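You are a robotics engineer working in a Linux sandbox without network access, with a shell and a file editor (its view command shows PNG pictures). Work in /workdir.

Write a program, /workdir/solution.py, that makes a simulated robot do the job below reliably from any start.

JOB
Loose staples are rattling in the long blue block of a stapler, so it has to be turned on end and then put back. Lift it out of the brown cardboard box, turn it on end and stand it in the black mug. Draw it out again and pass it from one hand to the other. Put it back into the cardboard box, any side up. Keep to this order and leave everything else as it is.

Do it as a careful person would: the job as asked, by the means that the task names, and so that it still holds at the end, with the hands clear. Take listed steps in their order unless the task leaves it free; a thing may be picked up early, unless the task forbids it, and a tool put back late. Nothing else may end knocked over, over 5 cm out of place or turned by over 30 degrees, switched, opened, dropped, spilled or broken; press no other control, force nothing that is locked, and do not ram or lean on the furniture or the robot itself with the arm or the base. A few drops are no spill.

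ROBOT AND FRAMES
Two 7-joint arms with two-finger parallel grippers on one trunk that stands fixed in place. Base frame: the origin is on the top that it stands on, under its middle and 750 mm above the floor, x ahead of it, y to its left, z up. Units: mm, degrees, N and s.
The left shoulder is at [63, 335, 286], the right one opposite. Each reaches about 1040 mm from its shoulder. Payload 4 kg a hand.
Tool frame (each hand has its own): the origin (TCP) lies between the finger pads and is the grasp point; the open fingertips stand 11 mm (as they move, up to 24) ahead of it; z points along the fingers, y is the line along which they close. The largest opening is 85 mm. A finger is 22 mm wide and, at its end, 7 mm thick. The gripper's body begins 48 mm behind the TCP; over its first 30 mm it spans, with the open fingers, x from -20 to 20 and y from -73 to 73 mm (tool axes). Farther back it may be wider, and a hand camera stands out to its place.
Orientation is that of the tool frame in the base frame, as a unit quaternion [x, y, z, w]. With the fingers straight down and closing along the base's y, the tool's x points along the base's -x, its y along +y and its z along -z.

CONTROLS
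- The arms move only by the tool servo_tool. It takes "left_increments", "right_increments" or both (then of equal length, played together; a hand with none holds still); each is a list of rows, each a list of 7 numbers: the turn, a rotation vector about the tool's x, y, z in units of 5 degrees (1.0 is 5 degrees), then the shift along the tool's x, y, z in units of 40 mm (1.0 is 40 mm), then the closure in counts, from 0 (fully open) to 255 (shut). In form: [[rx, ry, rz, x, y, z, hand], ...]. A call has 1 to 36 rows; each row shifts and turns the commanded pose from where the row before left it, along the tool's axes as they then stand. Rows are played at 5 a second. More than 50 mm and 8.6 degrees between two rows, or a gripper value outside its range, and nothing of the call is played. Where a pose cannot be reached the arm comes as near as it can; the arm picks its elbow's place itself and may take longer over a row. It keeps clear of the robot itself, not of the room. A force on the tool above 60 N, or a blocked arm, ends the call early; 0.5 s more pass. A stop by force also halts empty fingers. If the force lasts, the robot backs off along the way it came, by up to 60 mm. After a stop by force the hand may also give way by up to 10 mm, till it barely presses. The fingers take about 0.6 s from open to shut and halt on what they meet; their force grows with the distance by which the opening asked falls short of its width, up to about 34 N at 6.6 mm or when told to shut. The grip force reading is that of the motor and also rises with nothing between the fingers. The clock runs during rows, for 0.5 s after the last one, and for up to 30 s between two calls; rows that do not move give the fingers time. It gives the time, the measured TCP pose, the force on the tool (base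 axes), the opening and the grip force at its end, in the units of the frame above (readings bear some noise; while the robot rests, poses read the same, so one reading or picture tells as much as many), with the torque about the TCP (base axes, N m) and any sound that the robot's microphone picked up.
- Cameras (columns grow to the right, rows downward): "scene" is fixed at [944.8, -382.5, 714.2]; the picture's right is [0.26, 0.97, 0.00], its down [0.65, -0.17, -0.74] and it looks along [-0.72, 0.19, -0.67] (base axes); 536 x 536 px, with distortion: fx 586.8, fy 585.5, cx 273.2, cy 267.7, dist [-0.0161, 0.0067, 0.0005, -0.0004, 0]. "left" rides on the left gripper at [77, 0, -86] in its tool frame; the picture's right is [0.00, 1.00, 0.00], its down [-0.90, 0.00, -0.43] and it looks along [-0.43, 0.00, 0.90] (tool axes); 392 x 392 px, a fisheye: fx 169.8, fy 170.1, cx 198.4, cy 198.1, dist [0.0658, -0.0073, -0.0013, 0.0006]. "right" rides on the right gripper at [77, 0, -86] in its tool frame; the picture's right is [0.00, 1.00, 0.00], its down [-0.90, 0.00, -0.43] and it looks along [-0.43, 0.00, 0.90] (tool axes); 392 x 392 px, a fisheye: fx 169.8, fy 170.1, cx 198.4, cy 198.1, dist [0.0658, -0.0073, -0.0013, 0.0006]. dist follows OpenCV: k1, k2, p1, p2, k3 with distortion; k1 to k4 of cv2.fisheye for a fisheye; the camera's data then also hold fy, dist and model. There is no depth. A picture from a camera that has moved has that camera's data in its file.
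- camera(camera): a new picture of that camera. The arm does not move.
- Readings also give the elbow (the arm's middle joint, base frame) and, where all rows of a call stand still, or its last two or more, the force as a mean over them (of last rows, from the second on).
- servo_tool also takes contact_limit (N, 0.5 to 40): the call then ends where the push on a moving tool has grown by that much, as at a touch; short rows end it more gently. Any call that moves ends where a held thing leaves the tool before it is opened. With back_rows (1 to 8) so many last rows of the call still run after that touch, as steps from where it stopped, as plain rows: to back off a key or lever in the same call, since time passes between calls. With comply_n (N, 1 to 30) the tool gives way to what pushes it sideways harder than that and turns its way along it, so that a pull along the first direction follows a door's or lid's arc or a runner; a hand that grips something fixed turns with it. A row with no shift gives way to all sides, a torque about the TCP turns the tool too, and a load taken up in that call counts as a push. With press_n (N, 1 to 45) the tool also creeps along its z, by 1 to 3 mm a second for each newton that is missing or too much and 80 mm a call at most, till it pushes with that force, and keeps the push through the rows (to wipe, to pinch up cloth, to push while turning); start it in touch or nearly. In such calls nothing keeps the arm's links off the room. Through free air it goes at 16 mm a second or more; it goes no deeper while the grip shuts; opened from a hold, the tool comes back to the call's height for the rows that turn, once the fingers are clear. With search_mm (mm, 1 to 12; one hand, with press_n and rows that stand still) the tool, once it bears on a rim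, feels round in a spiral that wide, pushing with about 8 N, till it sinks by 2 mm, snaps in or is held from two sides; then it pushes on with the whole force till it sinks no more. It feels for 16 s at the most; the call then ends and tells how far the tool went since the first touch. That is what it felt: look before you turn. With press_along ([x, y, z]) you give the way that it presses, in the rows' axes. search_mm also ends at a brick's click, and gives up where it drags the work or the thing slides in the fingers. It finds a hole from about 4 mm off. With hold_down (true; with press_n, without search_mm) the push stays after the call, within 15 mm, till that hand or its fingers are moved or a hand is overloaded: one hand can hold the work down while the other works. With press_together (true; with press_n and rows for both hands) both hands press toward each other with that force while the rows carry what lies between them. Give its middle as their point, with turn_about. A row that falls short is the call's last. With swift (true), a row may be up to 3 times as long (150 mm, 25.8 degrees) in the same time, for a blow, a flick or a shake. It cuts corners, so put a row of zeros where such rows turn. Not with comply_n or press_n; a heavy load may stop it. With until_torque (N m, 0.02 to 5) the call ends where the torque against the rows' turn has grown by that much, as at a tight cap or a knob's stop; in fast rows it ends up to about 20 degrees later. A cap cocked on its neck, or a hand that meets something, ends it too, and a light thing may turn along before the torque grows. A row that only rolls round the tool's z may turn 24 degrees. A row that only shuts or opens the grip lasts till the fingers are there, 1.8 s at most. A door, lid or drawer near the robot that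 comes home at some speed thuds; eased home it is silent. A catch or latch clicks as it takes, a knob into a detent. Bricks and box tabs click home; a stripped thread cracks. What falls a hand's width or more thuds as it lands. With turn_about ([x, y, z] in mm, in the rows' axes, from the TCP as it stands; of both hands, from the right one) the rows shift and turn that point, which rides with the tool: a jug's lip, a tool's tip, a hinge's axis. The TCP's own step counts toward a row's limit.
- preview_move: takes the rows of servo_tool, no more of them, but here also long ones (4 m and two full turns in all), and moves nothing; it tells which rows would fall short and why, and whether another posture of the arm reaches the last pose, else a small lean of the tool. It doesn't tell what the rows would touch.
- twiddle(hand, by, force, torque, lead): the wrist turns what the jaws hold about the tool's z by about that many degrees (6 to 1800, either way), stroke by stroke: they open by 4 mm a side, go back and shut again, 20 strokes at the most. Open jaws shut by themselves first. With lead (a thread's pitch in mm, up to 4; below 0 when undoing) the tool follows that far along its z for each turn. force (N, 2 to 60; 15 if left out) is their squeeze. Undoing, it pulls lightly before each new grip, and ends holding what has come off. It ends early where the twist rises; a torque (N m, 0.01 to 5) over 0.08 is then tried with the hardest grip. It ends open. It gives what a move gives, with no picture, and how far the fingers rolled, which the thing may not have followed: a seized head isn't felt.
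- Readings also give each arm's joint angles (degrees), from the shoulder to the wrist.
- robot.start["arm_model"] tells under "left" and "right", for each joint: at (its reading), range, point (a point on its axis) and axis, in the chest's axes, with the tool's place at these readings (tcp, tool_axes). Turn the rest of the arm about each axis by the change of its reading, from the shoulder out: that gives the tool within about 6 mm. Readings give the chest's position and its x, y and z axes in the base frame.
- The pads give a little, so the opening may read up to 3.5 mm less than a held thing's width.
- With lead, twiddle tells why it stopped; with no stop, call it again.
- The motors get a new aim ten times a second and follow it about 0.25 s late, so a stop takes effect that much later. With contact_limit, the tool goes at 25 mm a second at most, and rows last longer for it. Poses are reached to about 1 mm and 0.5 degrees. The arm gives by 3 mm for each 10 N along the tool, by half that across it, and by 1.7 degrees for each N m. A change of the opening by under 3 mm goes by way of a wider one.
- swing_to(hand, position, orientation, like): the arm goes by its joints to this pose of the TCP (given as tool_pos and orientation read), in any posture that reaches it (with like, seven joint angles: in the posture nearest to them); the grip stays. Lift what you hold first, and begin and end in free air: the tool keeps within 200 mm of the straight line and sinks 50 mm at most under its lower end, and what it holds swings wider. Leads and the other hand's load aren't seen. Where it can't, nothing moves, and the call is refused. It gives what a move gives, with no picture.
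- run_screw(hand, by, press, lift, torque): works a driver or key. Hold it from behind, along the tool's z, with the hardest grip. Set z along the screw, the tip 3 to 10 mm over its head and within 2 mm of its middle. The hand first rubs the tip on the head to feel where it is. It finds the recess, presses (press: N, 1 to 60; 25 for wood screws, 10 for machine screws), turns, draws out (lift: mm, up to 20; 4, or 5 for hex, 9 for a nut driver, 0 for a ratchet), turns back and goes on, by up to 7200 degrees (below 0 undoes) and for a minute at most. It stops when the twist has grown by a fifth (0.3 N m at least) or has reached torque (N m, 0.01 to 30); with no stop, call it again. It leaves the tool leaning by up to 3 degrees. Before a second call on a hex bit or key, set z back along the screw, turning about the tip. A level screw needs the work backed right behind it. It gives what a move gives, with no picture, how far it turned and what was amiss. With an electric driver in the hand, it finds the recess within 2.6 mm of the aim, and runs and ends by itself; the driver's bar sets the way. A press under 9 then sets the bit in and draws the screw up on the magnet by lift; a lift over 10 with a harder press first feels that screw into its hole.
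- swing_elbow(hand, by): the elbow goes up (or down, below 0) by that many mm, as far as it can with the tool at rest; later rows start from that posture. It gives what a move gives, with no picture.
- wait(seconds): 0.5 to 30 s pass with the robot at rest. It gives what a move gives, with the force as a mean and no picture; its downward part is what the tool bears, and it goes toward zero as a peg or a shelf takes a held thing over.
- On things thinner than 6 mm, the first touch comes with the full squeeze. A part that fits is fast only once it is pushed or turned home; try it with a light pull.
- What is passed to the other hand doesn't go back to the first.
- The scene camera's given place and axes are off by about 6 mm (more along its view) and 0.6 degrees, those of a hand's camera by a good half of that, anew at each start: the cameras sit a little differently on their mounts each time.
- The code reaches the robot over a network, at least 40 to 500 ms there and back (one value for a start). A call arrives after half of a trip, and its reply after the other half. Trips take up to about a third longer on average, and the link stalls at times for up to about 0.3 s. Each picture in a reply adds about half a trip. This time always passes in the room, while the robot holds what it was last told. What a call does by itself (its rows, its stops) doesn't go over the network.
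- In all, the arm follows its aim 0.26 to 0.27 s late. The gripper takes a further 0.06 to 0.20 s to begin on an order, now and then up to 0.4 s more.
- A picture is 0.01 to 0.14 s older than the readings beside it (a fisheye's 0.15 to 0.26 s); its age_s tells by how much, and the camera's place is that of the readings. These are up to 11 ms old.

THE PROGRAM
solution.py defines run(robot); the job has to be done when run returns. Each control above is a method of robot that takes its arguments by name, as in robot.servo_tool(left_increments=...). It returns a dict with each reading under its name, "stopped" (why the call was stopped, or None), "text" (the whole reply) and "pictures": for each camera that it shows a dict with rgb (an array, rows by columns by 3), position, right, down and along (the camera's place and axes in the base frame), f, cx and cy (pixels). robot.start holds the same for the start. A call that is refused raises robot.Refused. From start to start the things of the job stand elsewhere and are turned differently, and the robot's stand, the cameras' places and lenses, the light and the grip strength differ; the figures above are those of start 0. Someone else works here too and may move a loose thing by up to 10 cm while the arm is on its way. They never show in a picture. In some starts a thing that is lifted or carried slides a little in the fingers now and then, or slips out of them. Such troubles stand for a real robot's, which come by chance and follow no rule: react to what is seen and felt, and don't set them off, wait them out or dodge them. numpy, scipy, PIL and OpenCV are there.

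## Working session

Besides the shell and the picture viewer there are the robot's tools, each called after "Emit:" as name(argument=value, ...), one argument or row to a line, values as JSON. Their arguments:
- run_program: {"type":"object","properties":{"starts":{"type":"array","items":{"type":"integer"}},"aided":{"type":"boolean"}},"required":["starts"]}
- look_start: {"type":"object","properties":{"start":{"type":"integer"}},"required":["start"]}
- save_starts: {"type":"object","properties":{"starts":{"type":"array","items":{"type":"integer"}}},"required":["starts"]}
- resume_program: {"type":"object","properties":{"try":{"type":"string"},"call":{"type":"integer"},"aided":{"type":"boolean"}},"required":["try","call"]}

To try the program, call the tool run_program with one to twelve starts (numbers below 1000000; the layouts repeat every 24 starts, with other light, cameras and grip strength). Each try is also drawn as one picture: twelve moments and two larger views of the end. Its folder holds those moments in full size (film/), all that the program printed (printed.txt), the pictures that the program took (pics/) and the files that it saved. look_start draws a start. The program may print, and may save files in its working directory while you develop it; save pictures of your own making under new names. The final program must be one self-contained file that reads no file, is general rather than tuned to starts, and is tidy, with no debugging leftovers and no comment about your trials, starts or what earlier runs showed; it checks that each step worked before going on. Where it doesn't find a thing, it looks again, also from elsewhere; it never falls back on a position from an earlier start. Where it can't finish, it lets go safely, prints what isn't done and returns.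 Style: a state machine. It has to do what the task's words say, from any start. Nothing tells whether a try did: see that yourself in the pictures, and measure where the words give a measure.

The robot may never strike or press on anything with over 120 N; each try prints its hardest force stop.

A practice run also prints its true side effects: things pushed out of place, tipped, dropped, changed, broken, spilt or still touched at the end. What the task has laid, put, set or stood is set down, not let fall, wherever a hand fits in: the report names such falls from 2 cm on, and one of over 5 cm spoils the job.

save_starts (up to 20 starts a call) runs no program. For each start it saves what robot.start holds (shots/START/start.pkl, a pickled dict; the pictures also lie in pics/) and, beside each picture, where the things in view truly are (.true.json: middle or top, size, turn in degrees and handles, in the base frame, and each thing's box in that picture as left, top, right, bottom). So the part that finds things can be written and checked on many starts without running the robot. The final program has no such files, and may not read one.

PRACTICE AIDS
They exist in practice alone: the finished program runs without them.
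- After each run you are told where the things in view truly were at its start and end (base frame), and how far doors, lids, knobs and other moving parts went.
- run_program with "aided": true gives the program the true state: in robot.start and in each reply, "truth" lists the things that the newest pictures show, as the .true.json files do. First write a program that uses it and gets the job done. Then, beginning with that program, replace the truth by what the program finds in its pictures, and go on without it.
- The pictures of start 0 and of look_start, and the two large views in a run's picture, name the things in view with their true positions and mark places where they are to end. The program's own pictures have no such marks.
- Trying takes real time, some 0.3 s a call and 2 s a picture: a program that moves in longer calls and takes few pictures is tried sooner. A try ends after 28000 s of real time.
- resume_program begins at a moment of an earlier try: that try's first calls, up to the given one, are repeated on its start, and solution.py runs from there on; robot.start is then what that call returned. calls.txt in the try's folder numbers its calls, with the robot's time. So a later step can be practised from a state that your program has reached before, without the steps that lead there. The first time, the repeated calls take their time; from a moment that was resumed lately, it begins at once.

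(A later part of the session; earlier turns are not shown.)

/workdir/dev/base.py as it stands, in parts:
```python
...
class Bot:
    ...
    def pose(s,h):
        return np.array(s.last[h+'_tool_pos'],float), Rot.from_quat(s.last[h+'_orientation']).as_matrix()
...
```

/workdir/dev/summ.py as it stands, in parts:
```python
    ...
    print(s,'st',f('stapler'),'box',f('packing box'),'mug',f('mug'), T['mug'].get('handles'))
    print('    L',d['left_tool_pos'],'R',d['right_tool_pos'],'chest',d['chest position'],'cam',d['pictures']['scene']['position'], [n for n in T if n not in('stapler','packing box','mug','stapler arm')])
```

Emit:
run_program(
  starts=[0],
  aided=true,
)

```text
start 0: the program ran to its end; ended at 55 s after 30 calls; force stops 0; side effects: stapler arm is still touched; clear bag is still touched; picture: runs/004_start0/film.png
truly, at the start (base frame, mm): stapler middle [460.0, -80.0, 20.0], turned 90.0 degrees; mug middle [455.0, -413.0, 48.0], turned -146.0 degrees; packing box middle [460.0, -80.0, 25.0], turned 90.0 degrees; stapler arm middle [460.0, -78.0, 45.0], turned to -0.0 degrees (shut 0.0, open 9.0); wooden stick middle [388.0, 171.0, 70.0], turned 158.0 degrees; fruit bread pack middle [369.0, 177.0, 30.0], turned -135.0 degrees; rubber stamp middle [270.0, 20.0, 39.0], turned 100.0 degrees; cracker pack middle [522.0, 245.0, 27.0], turned 165.0 degrees; wafer pack middle [448.0, 230.0, 20.0], turned 155.0 degrees; ink pad middle [250.0, -90.0, 8.0], turned 90.0 degrees; wooden bowl middle [440.0, 248.0, 31.0], turned 90.0 degrees; index card middle [310.0, -230.0, 1.0], turned 178.0 degrees; plain sheet middle [537.0, 317.0, 58.0]
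truly, at the end (base frame, mm): stapler middle [475.0, -22.0, 221.0], turned 10.0 degrees; mug middle [455.0, -413.0, 48.0], turned -146.0 degrees; packing box middle [460.0, -80.0, 25.0], turned 90.0 degrees; stapler arm middle [478.0, -22.0, 246.0], turned to -0.0 degrees (shut 0.0, open 9.0); wooden stick middle [388.0, 171.0, 70.0], turned 158.0 degrees; fruit bread pack middle [369.0, 177.0, 30.0], turned -135.0 degrees; wafer pack middle [448.0, 230.0, 20.0], turned 155.0 degrees; cracker pack middle [522.0, 245.0, 27.0], turned 165.0 degrees; wooden bowl middle [440.0, 248.0, 31.0], turned 90.0 degrees; rubber stamp middle [270.0, 20.0, 39.0], turned 100.0 degrees; plain sheet middle [537.0, 317.0, 58.0]; cake pack middle [361.0, 297.0, 31.0], turned 150.0 degrees; ink pad middle [250.0, -90.0, 8.0], turned 90.0 degrees; drink sachet middle [463.0, 336.0, 14.0], turned 86.0 degrees; index card middle [310.0, -230.0, 1.0], turned 178.0 degrees; tub lid middle [220.0, 368.0, 74.0], turned 83.0 degrees
truly, parts that move: stapler arm turns from 0 (shut) to 9 (open) degrees: -0 at the start, -0 to -0 on the way, -0 at the end
0.2  0.4] 0.49 stop None t 27.1 F [0.2, 0.4, -2.1] T [-0.12, 0.05, -0.04] op 34.5 J [10.1, 18.7, 4.2, 103.7, -36.2, 59.5, 103.3] pics []
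[0.4, 0.4, -3.2] [-0.13, 0.03, -0.01] 34.5
[0.9, 0.6, -2.5] [-0.11, 0.0, -0.01] 34.5
[0.4, 0.7, -3.2] [-0.15, -0.02, 0.01] 34.5
[{'name': 'stapler', 'centre': [460.0, -81.0, 219.0], 'size': [150.0, 38.0, 32.0], 'yaw': 90.0, 'tilt': 2, 'foot_top_z': [201.0, 237.0]}, {'name': 'stapler arm', 'centre': [459.0, -79.0, 244.0], 'handles': [[459.0, -120.0, 260.0]], 'moves': 'turns', 'axis': [1.0, 0.0, 0.01], 'pivot': [460.0, -22.0, 225.0], 'now': -0.0, 'shut_open': [0.0, 9.0]}]
move right [430. -30. 250.] err [ 0.2 -0.5 -0.1] 0.66 stop None t 39.4 F [-0.1, 0.0, -2.3] T [0.01, 0.16, -0.02] op 34.5 J [96.5, 17.2, 57.8, 113.7, 2.0, 31.3, -35.2] pics []
move left [450. 300. 350.] err [-1.  -1.1 -0.2] 28.56 stop None t 43.3 F [0.3, 0.5, -0.2] T [-0.04, 0.02, 0.0] op 85.3 J [-36.3, 58.7, -119.7, 85.5, 57.1, 117.4, 175.5] pics []
move left [450. 300. 350.] err [-2.1 -0.8 -0.2] 118.56 stop None t 45.1 F [-0.5, -0.2, -0.4] T [0.01, 0.01, 0.02] op 85.3 J [-36.4, 58.7, -119.7, 85.6, 57.0, 117.3, 175.4] pics []
move left [450. 250. 300.] err [-0.1 -0.3 -0.9] 0.18 stop None t 50.0 F [0.1, -0.5, -0.1] T [-0.05, -0.05, 0.03] op 85.3 J [-65.8, 48.6, -84.7, 99.7, 4.9, 62.9, 77.1] pics []
move left [444.4 164.7 285.5] err [-0.3  0.3  0.1] 0.13 stop None t 52.8 F [-0.8, 0.3, -0.5] T [0.01, -0.01, 0.03] op 85.3 J [-66.6, 120.3, -87.8, 118.7, -1.4, 31.6, 109.2] pics []
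[{'name': 'stapler', 'centre': [475.0, -22.0, 221.0], 'size': [150.0, 38.0, 32.0], 'yaw': 10.0, 'tilt': 3, 'foot_top_z': [201.0, 242.0]}, {'name': 'stapler arm', 'centre': [478.0, -22.0, 246.0], 'handles': [[438.0, -29.0, 264.0]], 'moves': 'turns', 'axis': [0.17, -0.99, 0.0], 'pivot': [534.0, -12.0, 226.0], 'now': -0.0, 'shut_open': [0.0, 9.0]}]
move left [465.2  46.5 205.5] err [-11.2  85.   53.3] 1.8 stop stopped in row 3 (left hand): the arm was blocked (upper arm on something outside); the commanded pose is now the measured one t 54.5 F [0.1, -0.7, 0.3] T [-0.03, 0.04, 0.07] op 85.3 J [-62.3, 122.1, -85.6, 117.2, -0.8, 28.7, 114.5] pics []
[{'name': 'stapler', 'centre': [475.0, -22.0, 221.0], 'size': [150.0, 38.0, 32.0], 'yaw': 10.0, 'tilt': 4, 'foot_top_z': [201.0, 242.0]}, {'name': 'stapler arm', 'centre': [478.0, -22.0, 246.0], 'handles': [[438.0, -29.0, 264.0]], 'moves': 'turns', 'axis': [0.17, -0.99, 0.0], 'pivot': [534.0, -12.0, 226.0], 'now': -0.0, 'shut_open': [0.0, 9.0]}]
```

```bash
cd /workdir && head -c 3500 runs/004_start0/printed.txt; cat > dev/v1.py <<'E'
import pickle, cv2, numpy as np, sys
L=pickle.load(open(sys.argv[1]+'/log.pkl','rb'))
sel=sys.argv[2].split(',') if len(sys.argv)>2 else None
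ims=[]
for i,(tag,cam,r) in enumerate(L):
    if sel and str(i) not in sel and tag not in sel: continue
    im=r['pictures'][cam]['rgb'][:,:,::-1]
    im=cv2.resize(im,(440,440),interpolation=cv2.INTER_CUBIC); cv2.putText(im,f'{i} {tag}',(5,20),0,0.7,(0,255,255),2)
    ims.append(im)
while len(ims)%4: ims.append(ims[0]*0)
cv2.imwrite('dev/c.png',np.vstack([np.hstack(ims[i:i+4]) for i in range(0,len(ims),4)]))
E
python3 dev/v1.py runs/004_start0 0,1,3,4,5,6,7,8
```

```text
move left [450. 300. 350.] err [ 1.5 -0.7 -1.3] 0.0 stop None t 3.3 F [-0.4, 0.2, 0.1] T [-0.01, 0.04, 0.03] op 85.3 J [-9.0, 11.9, -16.9, 85.9, 3.5, 82.7, 172.0] pics []
move right [ 450. -250.  300.] err [0.5 0.7 0.1] 0.31 stop None t 7.6 F [-0.1, 0.1, 0.4] T [0.01, -0.04, 0.03] op 85.0 J [34.8, 14.1, 30.1, 93.2, -7.3, 75.0, -48.8] pics []
move right [ 460. -128.  196.] err [ 0.3 -0.5  0.1] 0.16 stop None t 12.2 F [-0.4, -1.1, -0.2] T [-0.01, 0.03, -0.01] op 85.0 J [7.7, 23.3, 1.6, 108.2, -39.8, 52.2, 109.8] pics []
{'stopped': None, 'text': 'right hand would fall short: row 11, 12 (row 11: joint 4 at its end (1 is at the shoulder); short by 14.0 mm and 0.0 degrees; no clear posture reaches the last pose from here; it does with the tool turned by [21.0, -18.0, -11.0] degrees about the base axes)', 'right hand would fall short': 'row 11, 12 (row 11: joint 4 at its end (1 is at the shoulder); short by 14.0 mm and 0.0 degrees; no clear posture reaches the last pose from here; it does with the tool turned by [21.0, -18.0, -11.0] degrees about the base axes)', 'pictures': {}}
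grip right 70 62.0 0.1 [0.6, -0.3, -0.3] [-0.03, 0.0, 0.02] None
move right [ 460. -128.   86.] err [-0.3 -1.1  0.3] 0.16 stop None t 16.5 F [-0.4, 0.1, 1.1] T [-0.04, 0.0, 0.02] op 62.0 J [4.2, 35.9, -3.1, 114.5, -50.6, 37.3, 126.6] pics []
move right [ 460. -128.   46.] err [0.  0.6 0.3] 0.41 stop None t 19.3 F [-0.4, 0.4, 0.0] T [0.01, 0.02, -0.01] op 62.0 J [2.9, 41.6, -5.2, 114.8, -55.1, 32.9, 132.8] pics []
[-0.2, -0.1, 0.2] [0.0, 0.03, 0.01]
grip right 255 34.5 33.5 [0.2, 0.3, 0.7] [-0.06, 0.0, 0.0] None
move right [ 460. -128.  246.] err [-1.   0.2  0.4] 0.49 stop None t 27.1 F [0.2, 0.4, -2.1] T [-0.12, 0.05, -0.04] op 34.5 J [10.1, 18.7, 4.2, 103.7, -36.2, 59.5, 103.3] pics []
[0.4, 0.4, -3.2] [-0.13, 0.03, -0.01] 34.5
[0.9, 0.6, -2.5] [-0.11, 0.0, -0.01] 34.5
[0.4, 0.7, -3.2] [-0.15, -0.02, 0.01] 34.5
[{'name': 'stapler', 'centre': [460.0, -81.0, 219.0], 'size': [150.0, 38.0, 32.0], 'yaw': 90.0, 'tilt': 2, 'foot_top_z': [201.0, 237.0]}, {'name': 'stapler arm', 'centre': [459.0, -79.0, 244.0], 'handles': [[459.0, -120.0, 260.0]], 'moves': 'turns', 'axis': [1.0, 0.0, 0.01], 'pivot': [460.0, -22.0, 225.0], 'now': -0.0, 'shut_open': [0.0, 9.0]}]
move right [430. -30. 250.] err [ 0.2 -0.5 -0.1] 0.66 stop None t 39.4 F [-0.1, 0.0, -2.3] T [0.01, 0.16, -0.02] op 34.5 J [96.5, 17.2, 57.8, 113.7, 2.0, 31.3, -35.2] pics []
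move left [450. 300. 350.] err [-1.  -1.1 -0.2] 28.56 stop None t 43.3 F [0.3, 0.5, -0.2] T [-0.04, 0.02, 0.0] op 85.3 J [-36.3, 58.7, -119.7, 85.5, 57.1, 117.4, 175.5] pics []
move left [450. 300. 350.] err [-2.1 -0.8 -0.2] 118.56 stop None t 45.1 F [-0.5, -0.2, -0.4] T [0.01, 0.01, 0.02] op 85.3 J [-36.4, 58.7, -119.7, 85.6, 57.0, 117.3, 175.4] pics []
move left [450. 250. 300.] err [-0.1 -0.3 -0.9] 0.18 stop None t 50.0 F [0.1, -0.5, -0.1] T [-0.05, -0.05, 0.03] op 85.3 J [-65.8, 48.6, -84.7, 99.7, 4.9, 62.9, 77.1] pics []
move left [444.4 164.7 285.5] err [-0.3  0.3  0.1] 0.13 stop None t 52.8 F [-0.8, 0.3, -0.5] T [0.01, -0.01, 0.03] op 85.3 J [-66.6, 120.3, -87.8, 118.7, -1.4, 31.6, 109.2] pics []
[{'name': 'stapler', 'centre': [475.0, -22.0, 221.0], 'size': [150.0, 38.0, 32.0], 'yaw': 10.0, 'tilt': 3, 'foot_top_z': [201.0, 242.0]}, {'name': 'stapler arm', 'centre': [478.0, -22.0, 246.0], 'handles': [[438.0, -29.0, 264.0]], 'moves': 'turns', 'axis': [0.17, -0.99, 0.0], 'pivot': [534.0, -12.0, 226.0], 'now': -0.0, 'shut_open': [0.0, 9.0]}]
mov
```

View /workdir/dev/c.png

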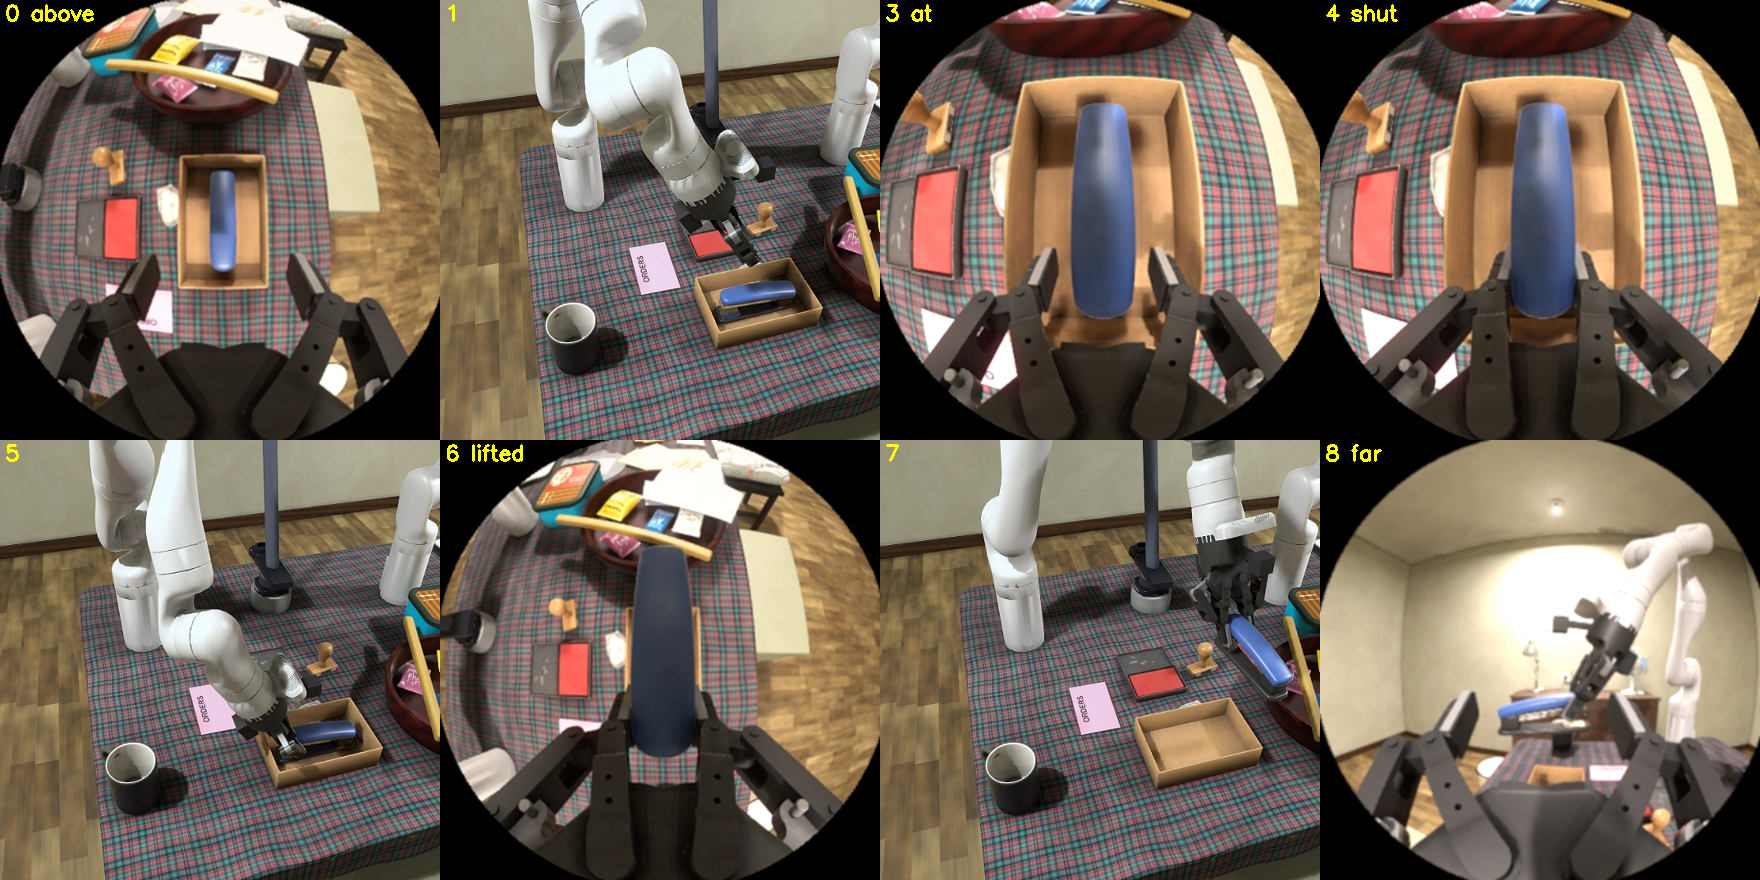

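```bash
cd /workdir && cat > dev/cam.py <<'E'
import numpy as np, cv2, pickle, json
from scipy.spatial.transform import Rotation as Rot
class Cam:
    def __init__(s,p):
        s.rgb=p['rgb']; s.o=np.array(p['position'],float)
        A=np.column_stack([p['right'],p['down'],p['along']]); u,_,v=np.linalg.svd(A); s.R=u@v
        s.f=np.array([p['f'],p.get('fy',p['f'])]); s.c=np.array([p['cx'],p['cy']]); s.k=np.array(p.get('dist',np.zeros(5))); s.fish=p.get('model')=='fisheye'
    def project(s,P):
        q=(np.asarray(P,float)-s.o)@s.R; k=s.k
        if s.fish:
            r=np.hypot(q[...,0],q[...,1])+1e-9; t=np.arctan2(r,q[...,2]); t2=t*t
            xy=q[...,:2]*(t*(1+t2*(k[0]+t2*(k[1]+t2*(k[2]+t2*k[3]))))/r)[...,None]
        else:
            z=np.maximum(q[...,2],1e-3); x,y=q[...,0]/z,q[...,1]/z; r2=x*x+y*y; g=1+r2*(k[0]+r2*(k[1]+r2*k[4]))
            xy=np.stack([x*g+2*k[2]*x*y+k[3]*(r2+2*x*x),y*g+k[2]*(r2+2*y*y)+2*k[3]*x*y],-1)
        return xy*s.f+s.c
    def ortho(s,o,ex,ey,xr,yr,res):
        X,Y=np.meshgrid(np.arange(xr[0],xr[1],res),np.arange(yr[1],yr[0],-res))
        uv=s.project(np.asarray(o)+X[...,None]*np.asarray(ex)+Y[...,None]*np.asarray(ey)).astype(np.float32)
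        return cv2.remap(s.rgb,uv[...,0],uv[...,1],cv2.INTER_CUBIC)
def grid(im,xr,yr,res,st):
    im=np.ascontiguousarray(im[:,:,::-1]); ov=im.copy()
    for x in range(int(np.ceil(xr[0]/st))*st,int(xr[1]),st):
        c=int((x-xr[0])/res); cv2.line(ov,(c,0),(c,im.shape[0]),(0,255,0),1); cv2.putText(im,str(x),(c+2,12),0,0.4,(0,0,255),1)
    for y in range(int(np.ceil(yr[0]/st))*st,int(yr[1]),st):
        r=int((yr[1]-y)/res); cv2.line(ov,(0,r),(im.shape[1],r),(0,255,0),1); cv2.putText(im,str(y),(2,r-2),0,0.4,(0,0,255),1)
    return cv2.addWeighted(im,0.75,ov,0.25,0)
E
cat > dev/t.py <<'E'
import sys; sys.path.insert(0,'dev')
from cam import *
L=pickle.load(open('runs/004_start0/log.pkl','rb'))
out=[]
for i in (8,9):
    r=L[i][2]; c=Cam(r['pictures']['left']); st=r['state']
    p=np.array(st['right_tool_pos']); R=Rot.from_quat(st['right_orientation']).as_matrix()
    print(R.T@(c.o-p))
    xr,yr=(-140,140),(-120,240)
    out.append(grid(c.ortho(p,-R[:,0],-R[:,2],xr,yr,0.4),xr,yr,0.4,20))
cv2.imwrite('dev/c.png',np.hstack(out))
E
python3 dev/t.py
```

```text
[  73.45495173 -300.08347958  -33.36053582]
[  62.10438569 -264.98937689  -11.82900734]
```

View /workdir/dev/c.png

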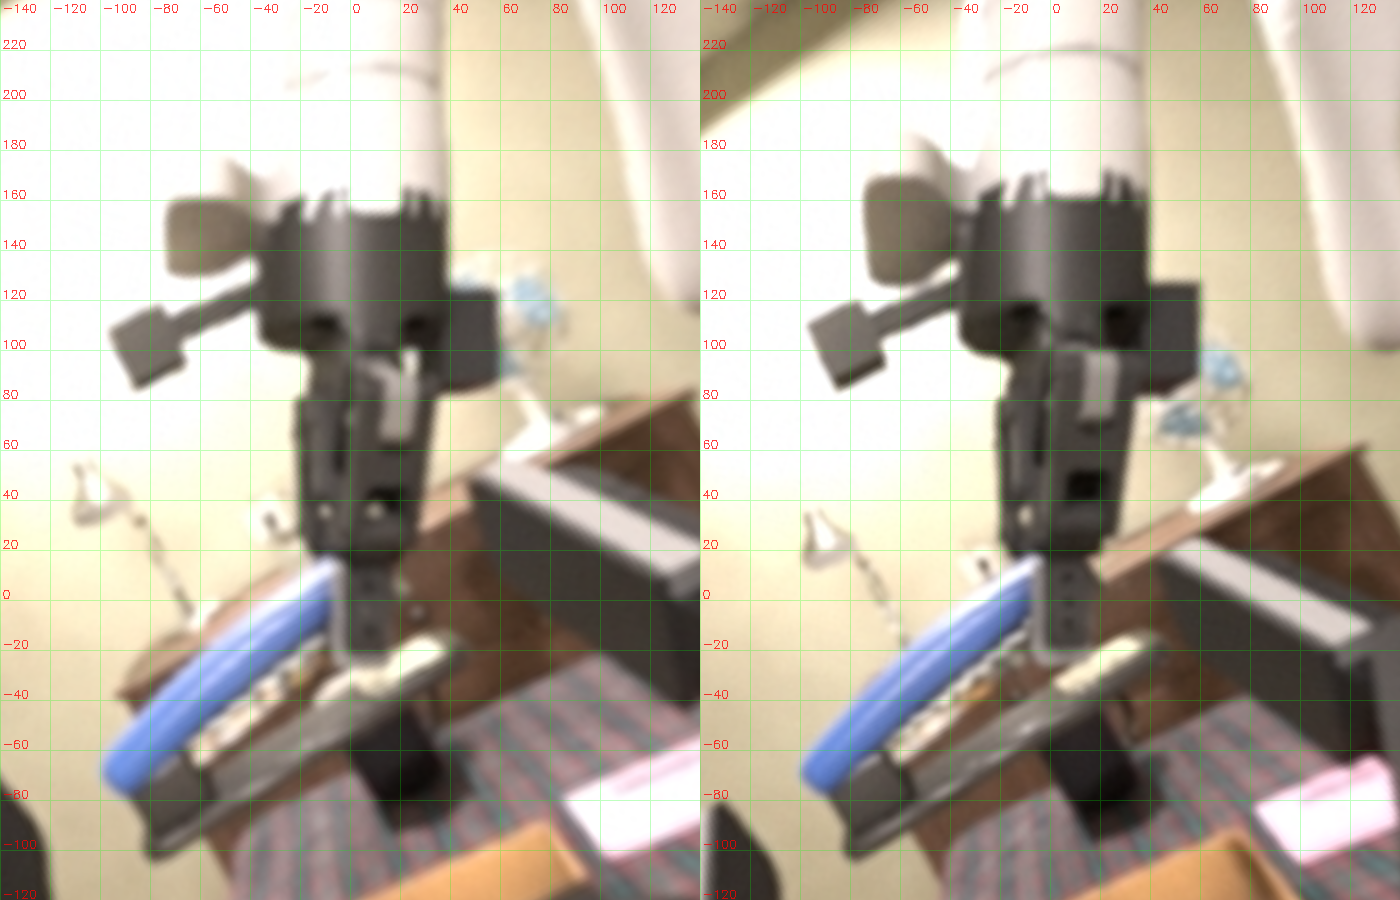

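```bash
cd /workdir && cat > dev/t.py <<'E'
import sys; sys.path.insert(0,'dev')
from cam import *
L=pickle.load(open('runs/004_start0/log.pkl','rb'))
ims=[L[6][2]['pictures']['right']['rgb'],L[4][2]['pictures']['right']['rgb'],L[9][2]['pictures']['left']['rgb']]
for s,c in [(13,'scene'),(23,'scene'),(3,'left'),(8,'scene'),(6,'right')]:
    ims.append(pickle.load(open(f'shots/{s}/start.pkl','rb'))['pictures'][c]['rgb'])
out=[]
for im in ims:
    f=cv2.GaussianBlur(im.astype(np.float32),(0,0),0.8)
    R,G,B=f[...,0],f[...,1],f[...,2]
    b=np.minimum(B-G,(B-R)*0.75)/(B+15)
    v=cv2.applyColorMap(np.clip((b+0.1)/0.5*255,0,255).astype(np.uint8),cv2.COLORMAP_TURBO)
    out.append(cv2.resize(v,(392,392)))
cv2.imwrite('dev/c.png',np.vstack([np.hstack(out[:4]),np.hstack(out[4:])]))
print(ims[0][170:176:2,196],ims[1][170:176:2,196])
E
python3 dev/t.py
```

```text
[[56 60 71]
 [56 59 70]
 [54 58 69]] [[ 86  93 114]
 [ 82  90 111]
 [ 77  85 105]]
```

View /workdir/dev/c.png

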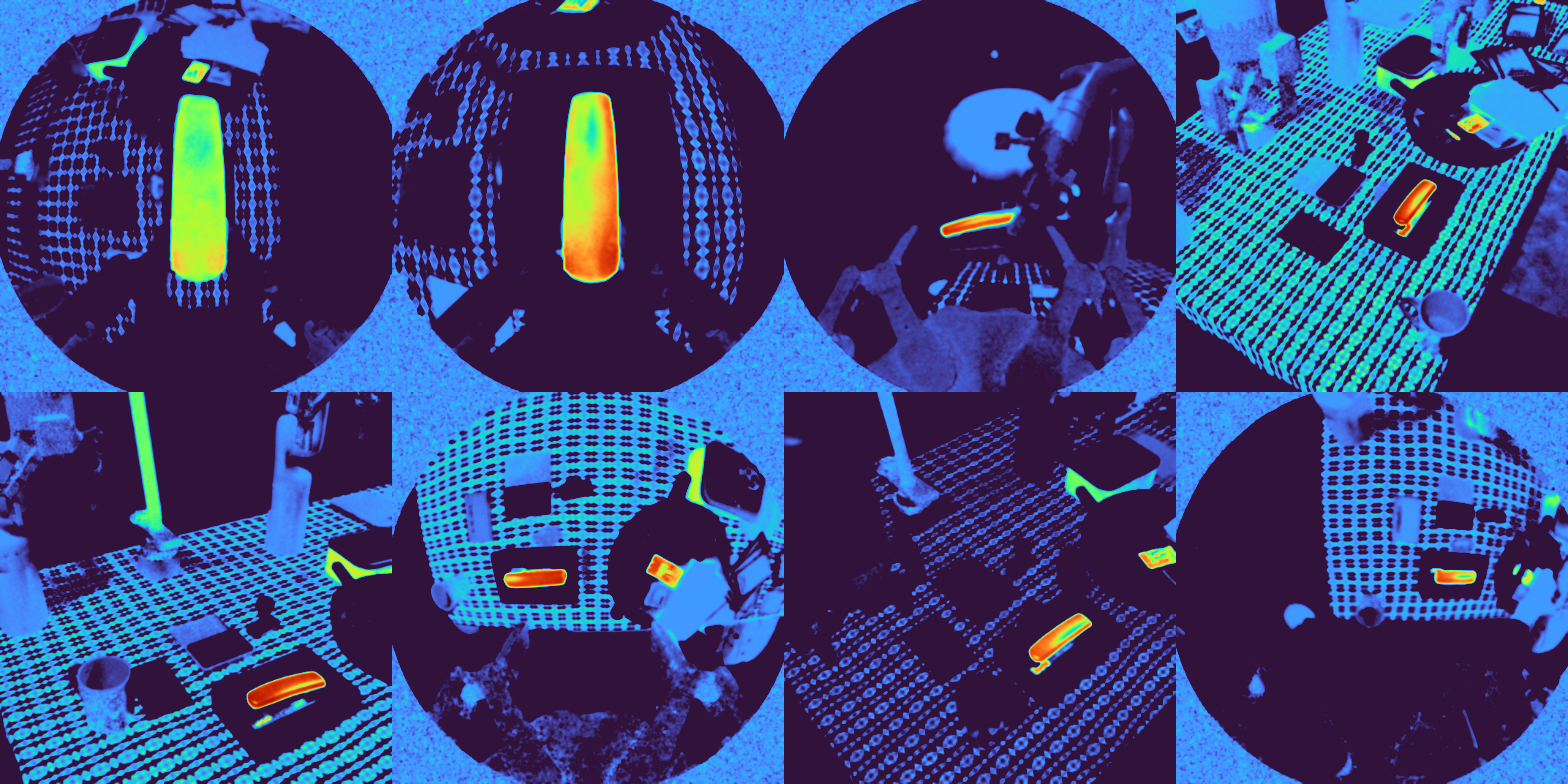

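```bash
cd /workdir && cat > dev/t.py <<'E'
import sys; sys.path.insert(0,'dev')
from cam import *
np.set_printoptions(precision=2,suppress=True)
for s in (0,11):
  d=pickle.load(open(f'shots/{s}/start.pkl','rb'))
  for h in ('left','right'):
    m=d['arm_model'][h]
    P=np.array(m['point']+[m['tcp']]); A=np.array(m['axis']); T=np.array(m['tool_axes']).T
    for i in range(7):
        Q=Rot.from_rotvec(-np.radians(m['at'][i])*A[i]).as_matrix()
        P[i+1:]=(P[i+1:]-P[i])@Q.T+P[i]; A[i+1:]=A[i+1:]@Q.T; T=Q@T
    print(h); print(np.hstack([P[:7],A])) if s==0 else None; print(P[7],T.ravel())
E
python3 dev/t.py
```

```text
left
[[  60.    330.   -128.3     0.      0.     -1.  ]
 [  60.    335.39   -0.     -0.      1.      0.  ]
 [  59.93  341.71  210.41   -0.      0.      1.  ]
 [  59.92  335.41  420.77   -0.      1.      0.  ]
 [  59.91  328.98  629.2     0.     -0.      1.  ]
 [  59.91  328.77  735.17   -0.      1.      0.  ]
 [  59.91  328.62  902.67   -0.     -0.      1.  ]]
[  59.9   328.62 1044.67] [-1.  0. -0. -0. -1. -0. -0. -0.  1.]
right
[[  60.   -330.   -128.3     0.      0.      1.  ]
 [  60.01 -335.39    0.     -0.      1.      0.  ]
 [  60.02 -341.73  210.4     0.      0.     -1.  ]
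 [  60.06 -335.39  420.8    -0.      1.     -0.  ]
 [  60.06 -328.98  629.22   -0.     -0.     -1.  ]
 [  60.05 -328.83  735.14   -0.      1.      0.  ]
 [  60.09 -328.61  902.64   -0.      0.     -1.  ]]
[  60.04 -328.57 1044.64] [-1.  0.  0. -0. -1. -0.  0. -0.  1.]
left
[  59.99  328.69 1044.66] [-1. -0.  0.  0. -1.  0.  0.  0.  1.]
right
[  59.97 -328.77 1044.53] [-1. -0. -0.  0. -1. -0. -0. -0.  1.]
```

```bash
cd /workdir && mkdir -p src && cat > src/a_head.py <<'E'
"""Stand the stapler on end in the mug, pass it to the other hand, put it back in its box.

Units are mm, degrees and N; places are in the base frame unless a name says otherwise.
The stapler's own frame has its origin under the middle of its base, x toward the hinge
and z toward the blue cover.
"""
import enum
import math

import cv2
import numpy as np
from scipy.spatial.transform import Rotation

X, Y, Z = np.eye(3)

E
cat > src/b_geom.py <<'E'

# ------------------------------------------------------------------ geometry

def unit(v):
    v = np.asarray(v, float)
    return v / np.maximum(np.linalg.norm(v, axis=-1, keepdims=True), 1e-9)


def turn(axis, degrees):
    return Rotation.from_rotvec(np.radians(degrees) * np.asarray(axis, float)).as_matrix()


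def turn_vector(matrix):
    return np.degrees(Rotation.from_matrix(matrix).as_rotvec())


def angle_between(a, b):
    return math.degrees(math.acos(np.clip(unit(a) @ unit(b), -1, 1)))


def turn_onto(a, b):
    """The least turn that takes direction a to direction b."""
    return turn(unit(np.cross(a, b)), angle_between(a, b))


def wrap(degrees):
    return (degrees + 180) % 360 - 180


class Pose:
    def __init__(self, p=(0, 0, 0), R=np.eye(3)):
        self.p, self.R = np.array(p, float), np.array(R, float)

    def __matmul__(self, other):
        return Pose(self(other.p), self.R @ other.R)

    def __call__(self, points):
        return np.asarray(points, float) @ self.R.T + self.p

    @property
    def inverse(self):
        return Pose(-self.R.T @ self.p, self.R.T)

    def shifted(self, by):
        return Pose(self.p + by, self.R)

    def nudged(self, step):
        """Shifted by step[:3] and turned by step[3:], both along its own axes."""
        return self @ Pose(step[:3], turn(step[3:], 1))

    def offset_to(self, other):
        """The step for nudged() that leads to the other pose."""
        between = self.inverse @ other
        return np.r_[between.p, turn_vector(between.R)]

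    def gap(self, other):
        step = self.offset_to(other)
        return np.linalg.norm(step[:3]), np.linalg.norm(step[3:])


DOWN = np.diag([-1.0, 1.0, -1.0])


def glide(start, goal, winding=0):
    """Poses along a straight line; the tool's lean and its heading change evenly."""
    leans = [turn_vector(turn_onto(-Z, pose.R[:, 2])) for pose in (start, goal)]
    level = [turn(lean, -1) @ pose.R @ DOWN for lean, pose in zip(leans, (start, goal))]
    heading = [math.degrees(math.atan2(m[1, 0], m[0, 0])) for m in level]
    swing = wrap(heading[1] - heading[0]) + 360 * winding
    angle = abs(swing) + np.linalg.norm(leans[1] - leans[0])
    count = max(1, math.ceil(max(np.linalg.norm(goal.p - start.p) / 35, angle / 7.5)))
    t = np.arange(1, count + 1)[:, None] / count
    axes = turn(leans[0] + t * (leans[1] - leans[0]), 1) @ turn(Z * (heading[0] + t * swing), 1) @ DOWN
    return [Pose(p, R) for p, R in zip(start.p + t * (goal.p - start.p), axes)]

E
cat > src/c_arm.py <<'E'

# ------------------------------------------------------------------ the robot

class Arm:
    """The arm as a ball shoulder, an elbow and a ball wrist; tells how well a path suits it."""

    SWIVELS = np.arange(-40.0, 41.0, 10.0)

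    def __init__(self, model, chest):
        points = np.array(model["point"] + [model["tcp"]], float)
        axes = np.array(model["axis"], float)
        for i, reading in enumerate(model["at"]):
            undo = turn(axes[i], -reading)
            points[i + 1:] = (points[i + 1:] - points[i]) @ undo.T + points[i]
            axes[i + 1:] = axes[i + 1:] @ undo.T
        self.signs = np.sign(axes.sum(axis=1))
        self.low, self.high = np.array(model["range"], float).T
        self.shoulder = chest([points[0, 0], points[0, 1], points[1, 2]])
        self.upper, self.fore, self.hand = np.diff(points[[1, 3, 5, 7], 2])

    def joints(self, path, now):
        """Joint angles [swivel, pose, joint] along a path, carried on from the angles now."""
        tool = np.array([pose.R for pose in path])
        reach = np.array([pose.p for pose in path]) - self.hand * tool[:, :, 2] - self.shoulder
        length = np.linalg.norm(reach, axis=1, keepdims=True)
        along = reach / length
        side = unit(np.cross(Z, along))
        lift = np.arccos(np.clip((self.upper ** 2 + length ** 2 - self.fore ** 2)
                                 / (2 * self.upper * length), -1, 1))
        swivel = np.radians(self.SWIVELS)[:, None, None]
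        out = np.cos(swivel) * np.cross(along, side) + np.sin(swivel) * side
        upper = np.cos(lift) * along + np.sin(lift) * out
        fore = unit(reach - self.upper * upper)
        hinge = np.cross(out, along)
        wrist = np.stack([np.cross(hinge, fore), hinge, fore], -2) @ (tool * [-1, -1, 1])
        angles = np.zeros(upper.shape[:2] + (7,))
        angles[..., 3] = np.arccos(np.clip((upper * fore).sum(-1), -1, 1))
        angles[..., 4] = np.arctan2(wrist[..., 1, 2], wrist[..., 0, 2])
        angles[..., 5] = np.arccos(np.clip(wrist[..., 2, 2], -1, 1))
        angles[..., 6] = np.arctan2(wrist[..., 2, 1], -wrist[..., 2, 0])
        angles = np.degrees(angles) * self.signs
        if now[5] < 0:
            angles = angles * [1, 1, 1, 1, 1, -1, 1] + [0, 0, 0, 0, 180, 0, 180]
        first = np.broadcast_to(now, (len(angles), 1, 7))
        return np.unwrap(np.concatenate([first, angles], 1), axis=1, period=360)[:, 1:]

    def ease(self, path, now):
        """The least room (degrees) that the joints keep on a path, and their angles at its end."""
        angles = self.joints(path, now)
        room = np.minimum(angles - self.low, self.high - angles)[..., 3:].min(-1)
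        room = np.minimum(room, np.abs(angles[..., 5]) + 5) - 0.4 * np.abs(self.SWIVELS)[:, None]
        best = room.argmax(0)
        return room.max(0).min(), angles[best[-1], -1]

    def swivel(self, pose, elbow):
        """How far (degrees) the elbow has swung away from its highest place."""
        along = unit(pose.p - self.hand * pose.R[:, 2] - self.shoulder)
        side = unit(np.cross(Z, along))
        upper = np.asarray(elbow) - self.shoulder
        return math.degrees(math.atan2(upper @ side, upper @ np.cross(along, side)))

E
cat > dev/t.py <<'E'
import pickle
for f in 'a_head','b_geom','c_arm': exec(open(f'src/{f}.py').read())
np.set_printoptions(precision=0,suppress=True,linewidth=150)
d=pickle.load(open('shots/0/start.pkl','rb'))
A={h:Arm(d['arm_model'][h],Pose(d['chest position'],np.array(d['chest axes']).T)) for h in('left','right')}
for h in A:
    P=Pose(d[h+'_tool_pos'],Rotation.from_quat(d[h+'_orientation']).as_matrix())
    print(A[h].swivel(P,d[h+'_elbow']),d[h+'_joint angles'][3:]); print(A[h].joints([P],d[h+'_joint angles'])[::2,0,3:].ravel())
def grasp(u,n,th):
    s,c=math.sin(math.radians(th)),math.cos(math.radians(th))
    x,z=np.array([c,0,s]),np.array([s,0,-c]); return Pose([u,0,n],np.column_stack([x,np.cross(z,x),z]))
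a=A['right']
P0=Pose(d['right_tool_pos'],DOWN); J0=np.array(d['right_joint angles'])
for S in [(460,-30),(560,-30),(510,-80)]:
  St=Pose([*S,4],turn(Z,90))
  for th in (40,15):
    G=St@grasp(-48,42,th); H=G.shifted(Z*120)
    res=[a.ease(glide(P0,H,w)+glide(H,G),J0) for w in(-1,0,1)]
    e,J=max(res,key=lambda r:r[0]); print(S,th,round(e),J[3:])
    for M in [(320,-303),(470,-403),(677,-265),(477,-186),(330,-390),(600,-400)]:
        out=[]
        for az in range(0,360,30):
            Sm=Pose([*M,85],turn(Z,az)@turn(Y,90)@np.eye(3))@Pose([0,0,-27])
            I=Sm@grasp(-48,42,th); I2=Sm@grasp(-48,42,60)
            e2,J2=a.ease(glide(H,I.shifted(Z*110))+glide(I.shifted(Z*110),I)+glide(I,I2),J); out.append(e2)
        print('   ',M,np.array(out))
E
python3 dev/t.py
```

```text
16.411287969572495 [44.4, 11.7, 91.8, 137.1]
[ 45. -35.  96. 159.  45. -18.  93. 151.  45.   0.  91. 143.  45.  18.  93. 134.  45.  35.  96. 126.]
31.135679613934702 [80.0, -24.0, 87.7, -139.0]
[  79.   30.   90. -190.   79.   16.   84. -176.   79.    0.   82. -162.   79.  -16.   84. -148.   79.  -30.   90. -134.]
(460, -30) 40 25 [115. -68.  32. 146.]
    (320, -303) [  12.   14.   21.   19.    5.  -15.  -35. -233. -150.   14.   25.   16.]
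    (470, -403) [ -11.    0.   18.   35.   14.   -7.  -20. -173. -132.   25.    6.   -8.]
    (677, -265) [ -33.  -30.  -18.   10.   36.   34.   17.   -7. -113.   25.  -12.  -26.]
    (477, -186) [ -14.  -17.   -3.   17.   33.   17.   -4.  -19. -168.   33.   23.    2.]
    (330, -390) [  11.   17.   26.   13.   -5.  -35. -237. -191. -140.   24.   18.   11.]
    (600, -400) [ -34.  -27.    2.   32.   34.   16.   -2. -155. -123.   18.  -20.  -31.]
(460, -30) 15 25 [108. -29.  29.  92.]
    (320, -303) [  -6.   -3.    6.   19.    5.  -15.  -35.  -37. -179.   14.   11.   -0.]
    (470, -403) [ -41.  -21.    3.   31.   14.  -16.  -56. -160. -163.   11.  -13.  -35.]
    (677, -265) [ -50.  -43.  -25.   -1.   41.   31.    7.  -59. -158.   15.  -17.  -36.]
    (477, -186) [ -47.  -49.  -25.    1.   32.   16.  -13.  -50. -196.   33.    9.  -18.]
    (330, -390) [  -8.    0.   14.   13.   -5.  -35.  -83. -148. -165.   17.    2.   -7.]
    (600, -400) [ -50.  -36.  -14.   23.   35.    7.  -26. -120. -155.    4.  -27.  -44.]
(560, -30) 40 25 [ 95. -60.  47. 132.]
    (320, -303) [  12.   14.   21.   19.    5.  -15.  -35. -233. -150.   14.   25.   16.]
    (470, -403) [ -11.    0.   18.   36.   14.   -7.  -20. -173. -132.   25.    6.   -8.]
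    (677, -265) [ -33.  -30.  -18.   10.   46.   37.   20.   -7. -113.   25.  -12.  -26.]
    (477, -186) [ -14.  -17.   -3.   17.   40.   17.   -4.  -19. -168.   35.   23.    2.]
    (330, -390) [  11.   17.   26.   13.   -5.  -35. -237. -191. -140.   24.   18.   11.]
    (600, -400) [ -34.  -27.    2.   32.   37.   16.   -2. -155. -123.   18.  -20.  -31.]
(560, -30) 15 25 [ 88. -47.  50. 105.]
    (320, -303) [  -6.   -3.    6.   19.    5.  -15.  -35. -114. -179.   14.   11.   -0.]
    (470, -403) [ -41.  -21.    3.   31.   14.  -16.  -57. -160. -163.   11.  -13.  -35.]
    (677, -265) [ -50.  -43.  -25.   -1.   41.   31.    7.  -59. -158.   15.  -17.  -36.]
    (477, -186) [ -47.  -49.  -25.    1.   32.   16.  -13.  -50. -196.   33.    9.  -18.]
    (330, -390) [  -8.    0.   14.   13.   -5.  -35.  -77. -148. -165.   17.    2.   -7.]
    (600, -400) [ -50.  -36.  -14.   23.   35.    7.  -26. -120. -155.    4.  -27.  -44.]
(510, -80) 40 25 [106. -53.  39. 136.]
    (320, -303) [  12.   14.   21.   19.    5.  -15.  -35. -233. -150.   14.   25.   16.]
    (470, -403) [ -11.    0.   18.   36.   14.   -7.  -20. -173. -132.   25.    6.   -8.]
    (677, -265) [ -33.  -30.  -18.   10.   44.   35.   18.   -7. -113.   25.  -12.  -26.]
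    (477, -186) [ -14.  -17.   -3.   17.   40.   17.   -4.  -19. -168.   35.   23.    2.]
    (330, -390) [  11.   17.   26.   13.   -5.  -35. -237. -191. -140.   24.   18.   11.]
    (600, -400) [ -34.  -27.    2.   32.   37.   16.   -2. -155. -123.   18.  -20.  -31.]
(510, -80) 15 25 [102. -26.  35.  96.]
    (320, -303) [  -6.   -3.    6.   19.    5.  -15.  -35. -114. -179.   14.   11.   -0.]
    (470, -403) [ -41.  -21.    3.   31.   14.  -16.  -57. -201. -163.   11.  -13.  -35.]
    (677, -265) [ -50.  -43.  -25.   -1.   41.   31.    7.  -59. -158.   15.  -17.  -36.]
    (477, -186) [ -47.  -49.  -25.    1.   32.   16.  -13.  -50. -196.   33.    9.  -18.]
    (330, -390) [  -8.    0.   14.   13.   -5.  -35.  -77. -206. -165.   17.    2.   -7.]
    (600, -400) [ -50.  -36.  -14.   23.   35.    7.  -26. -184. -155.    4.  -27.  -44.]
```

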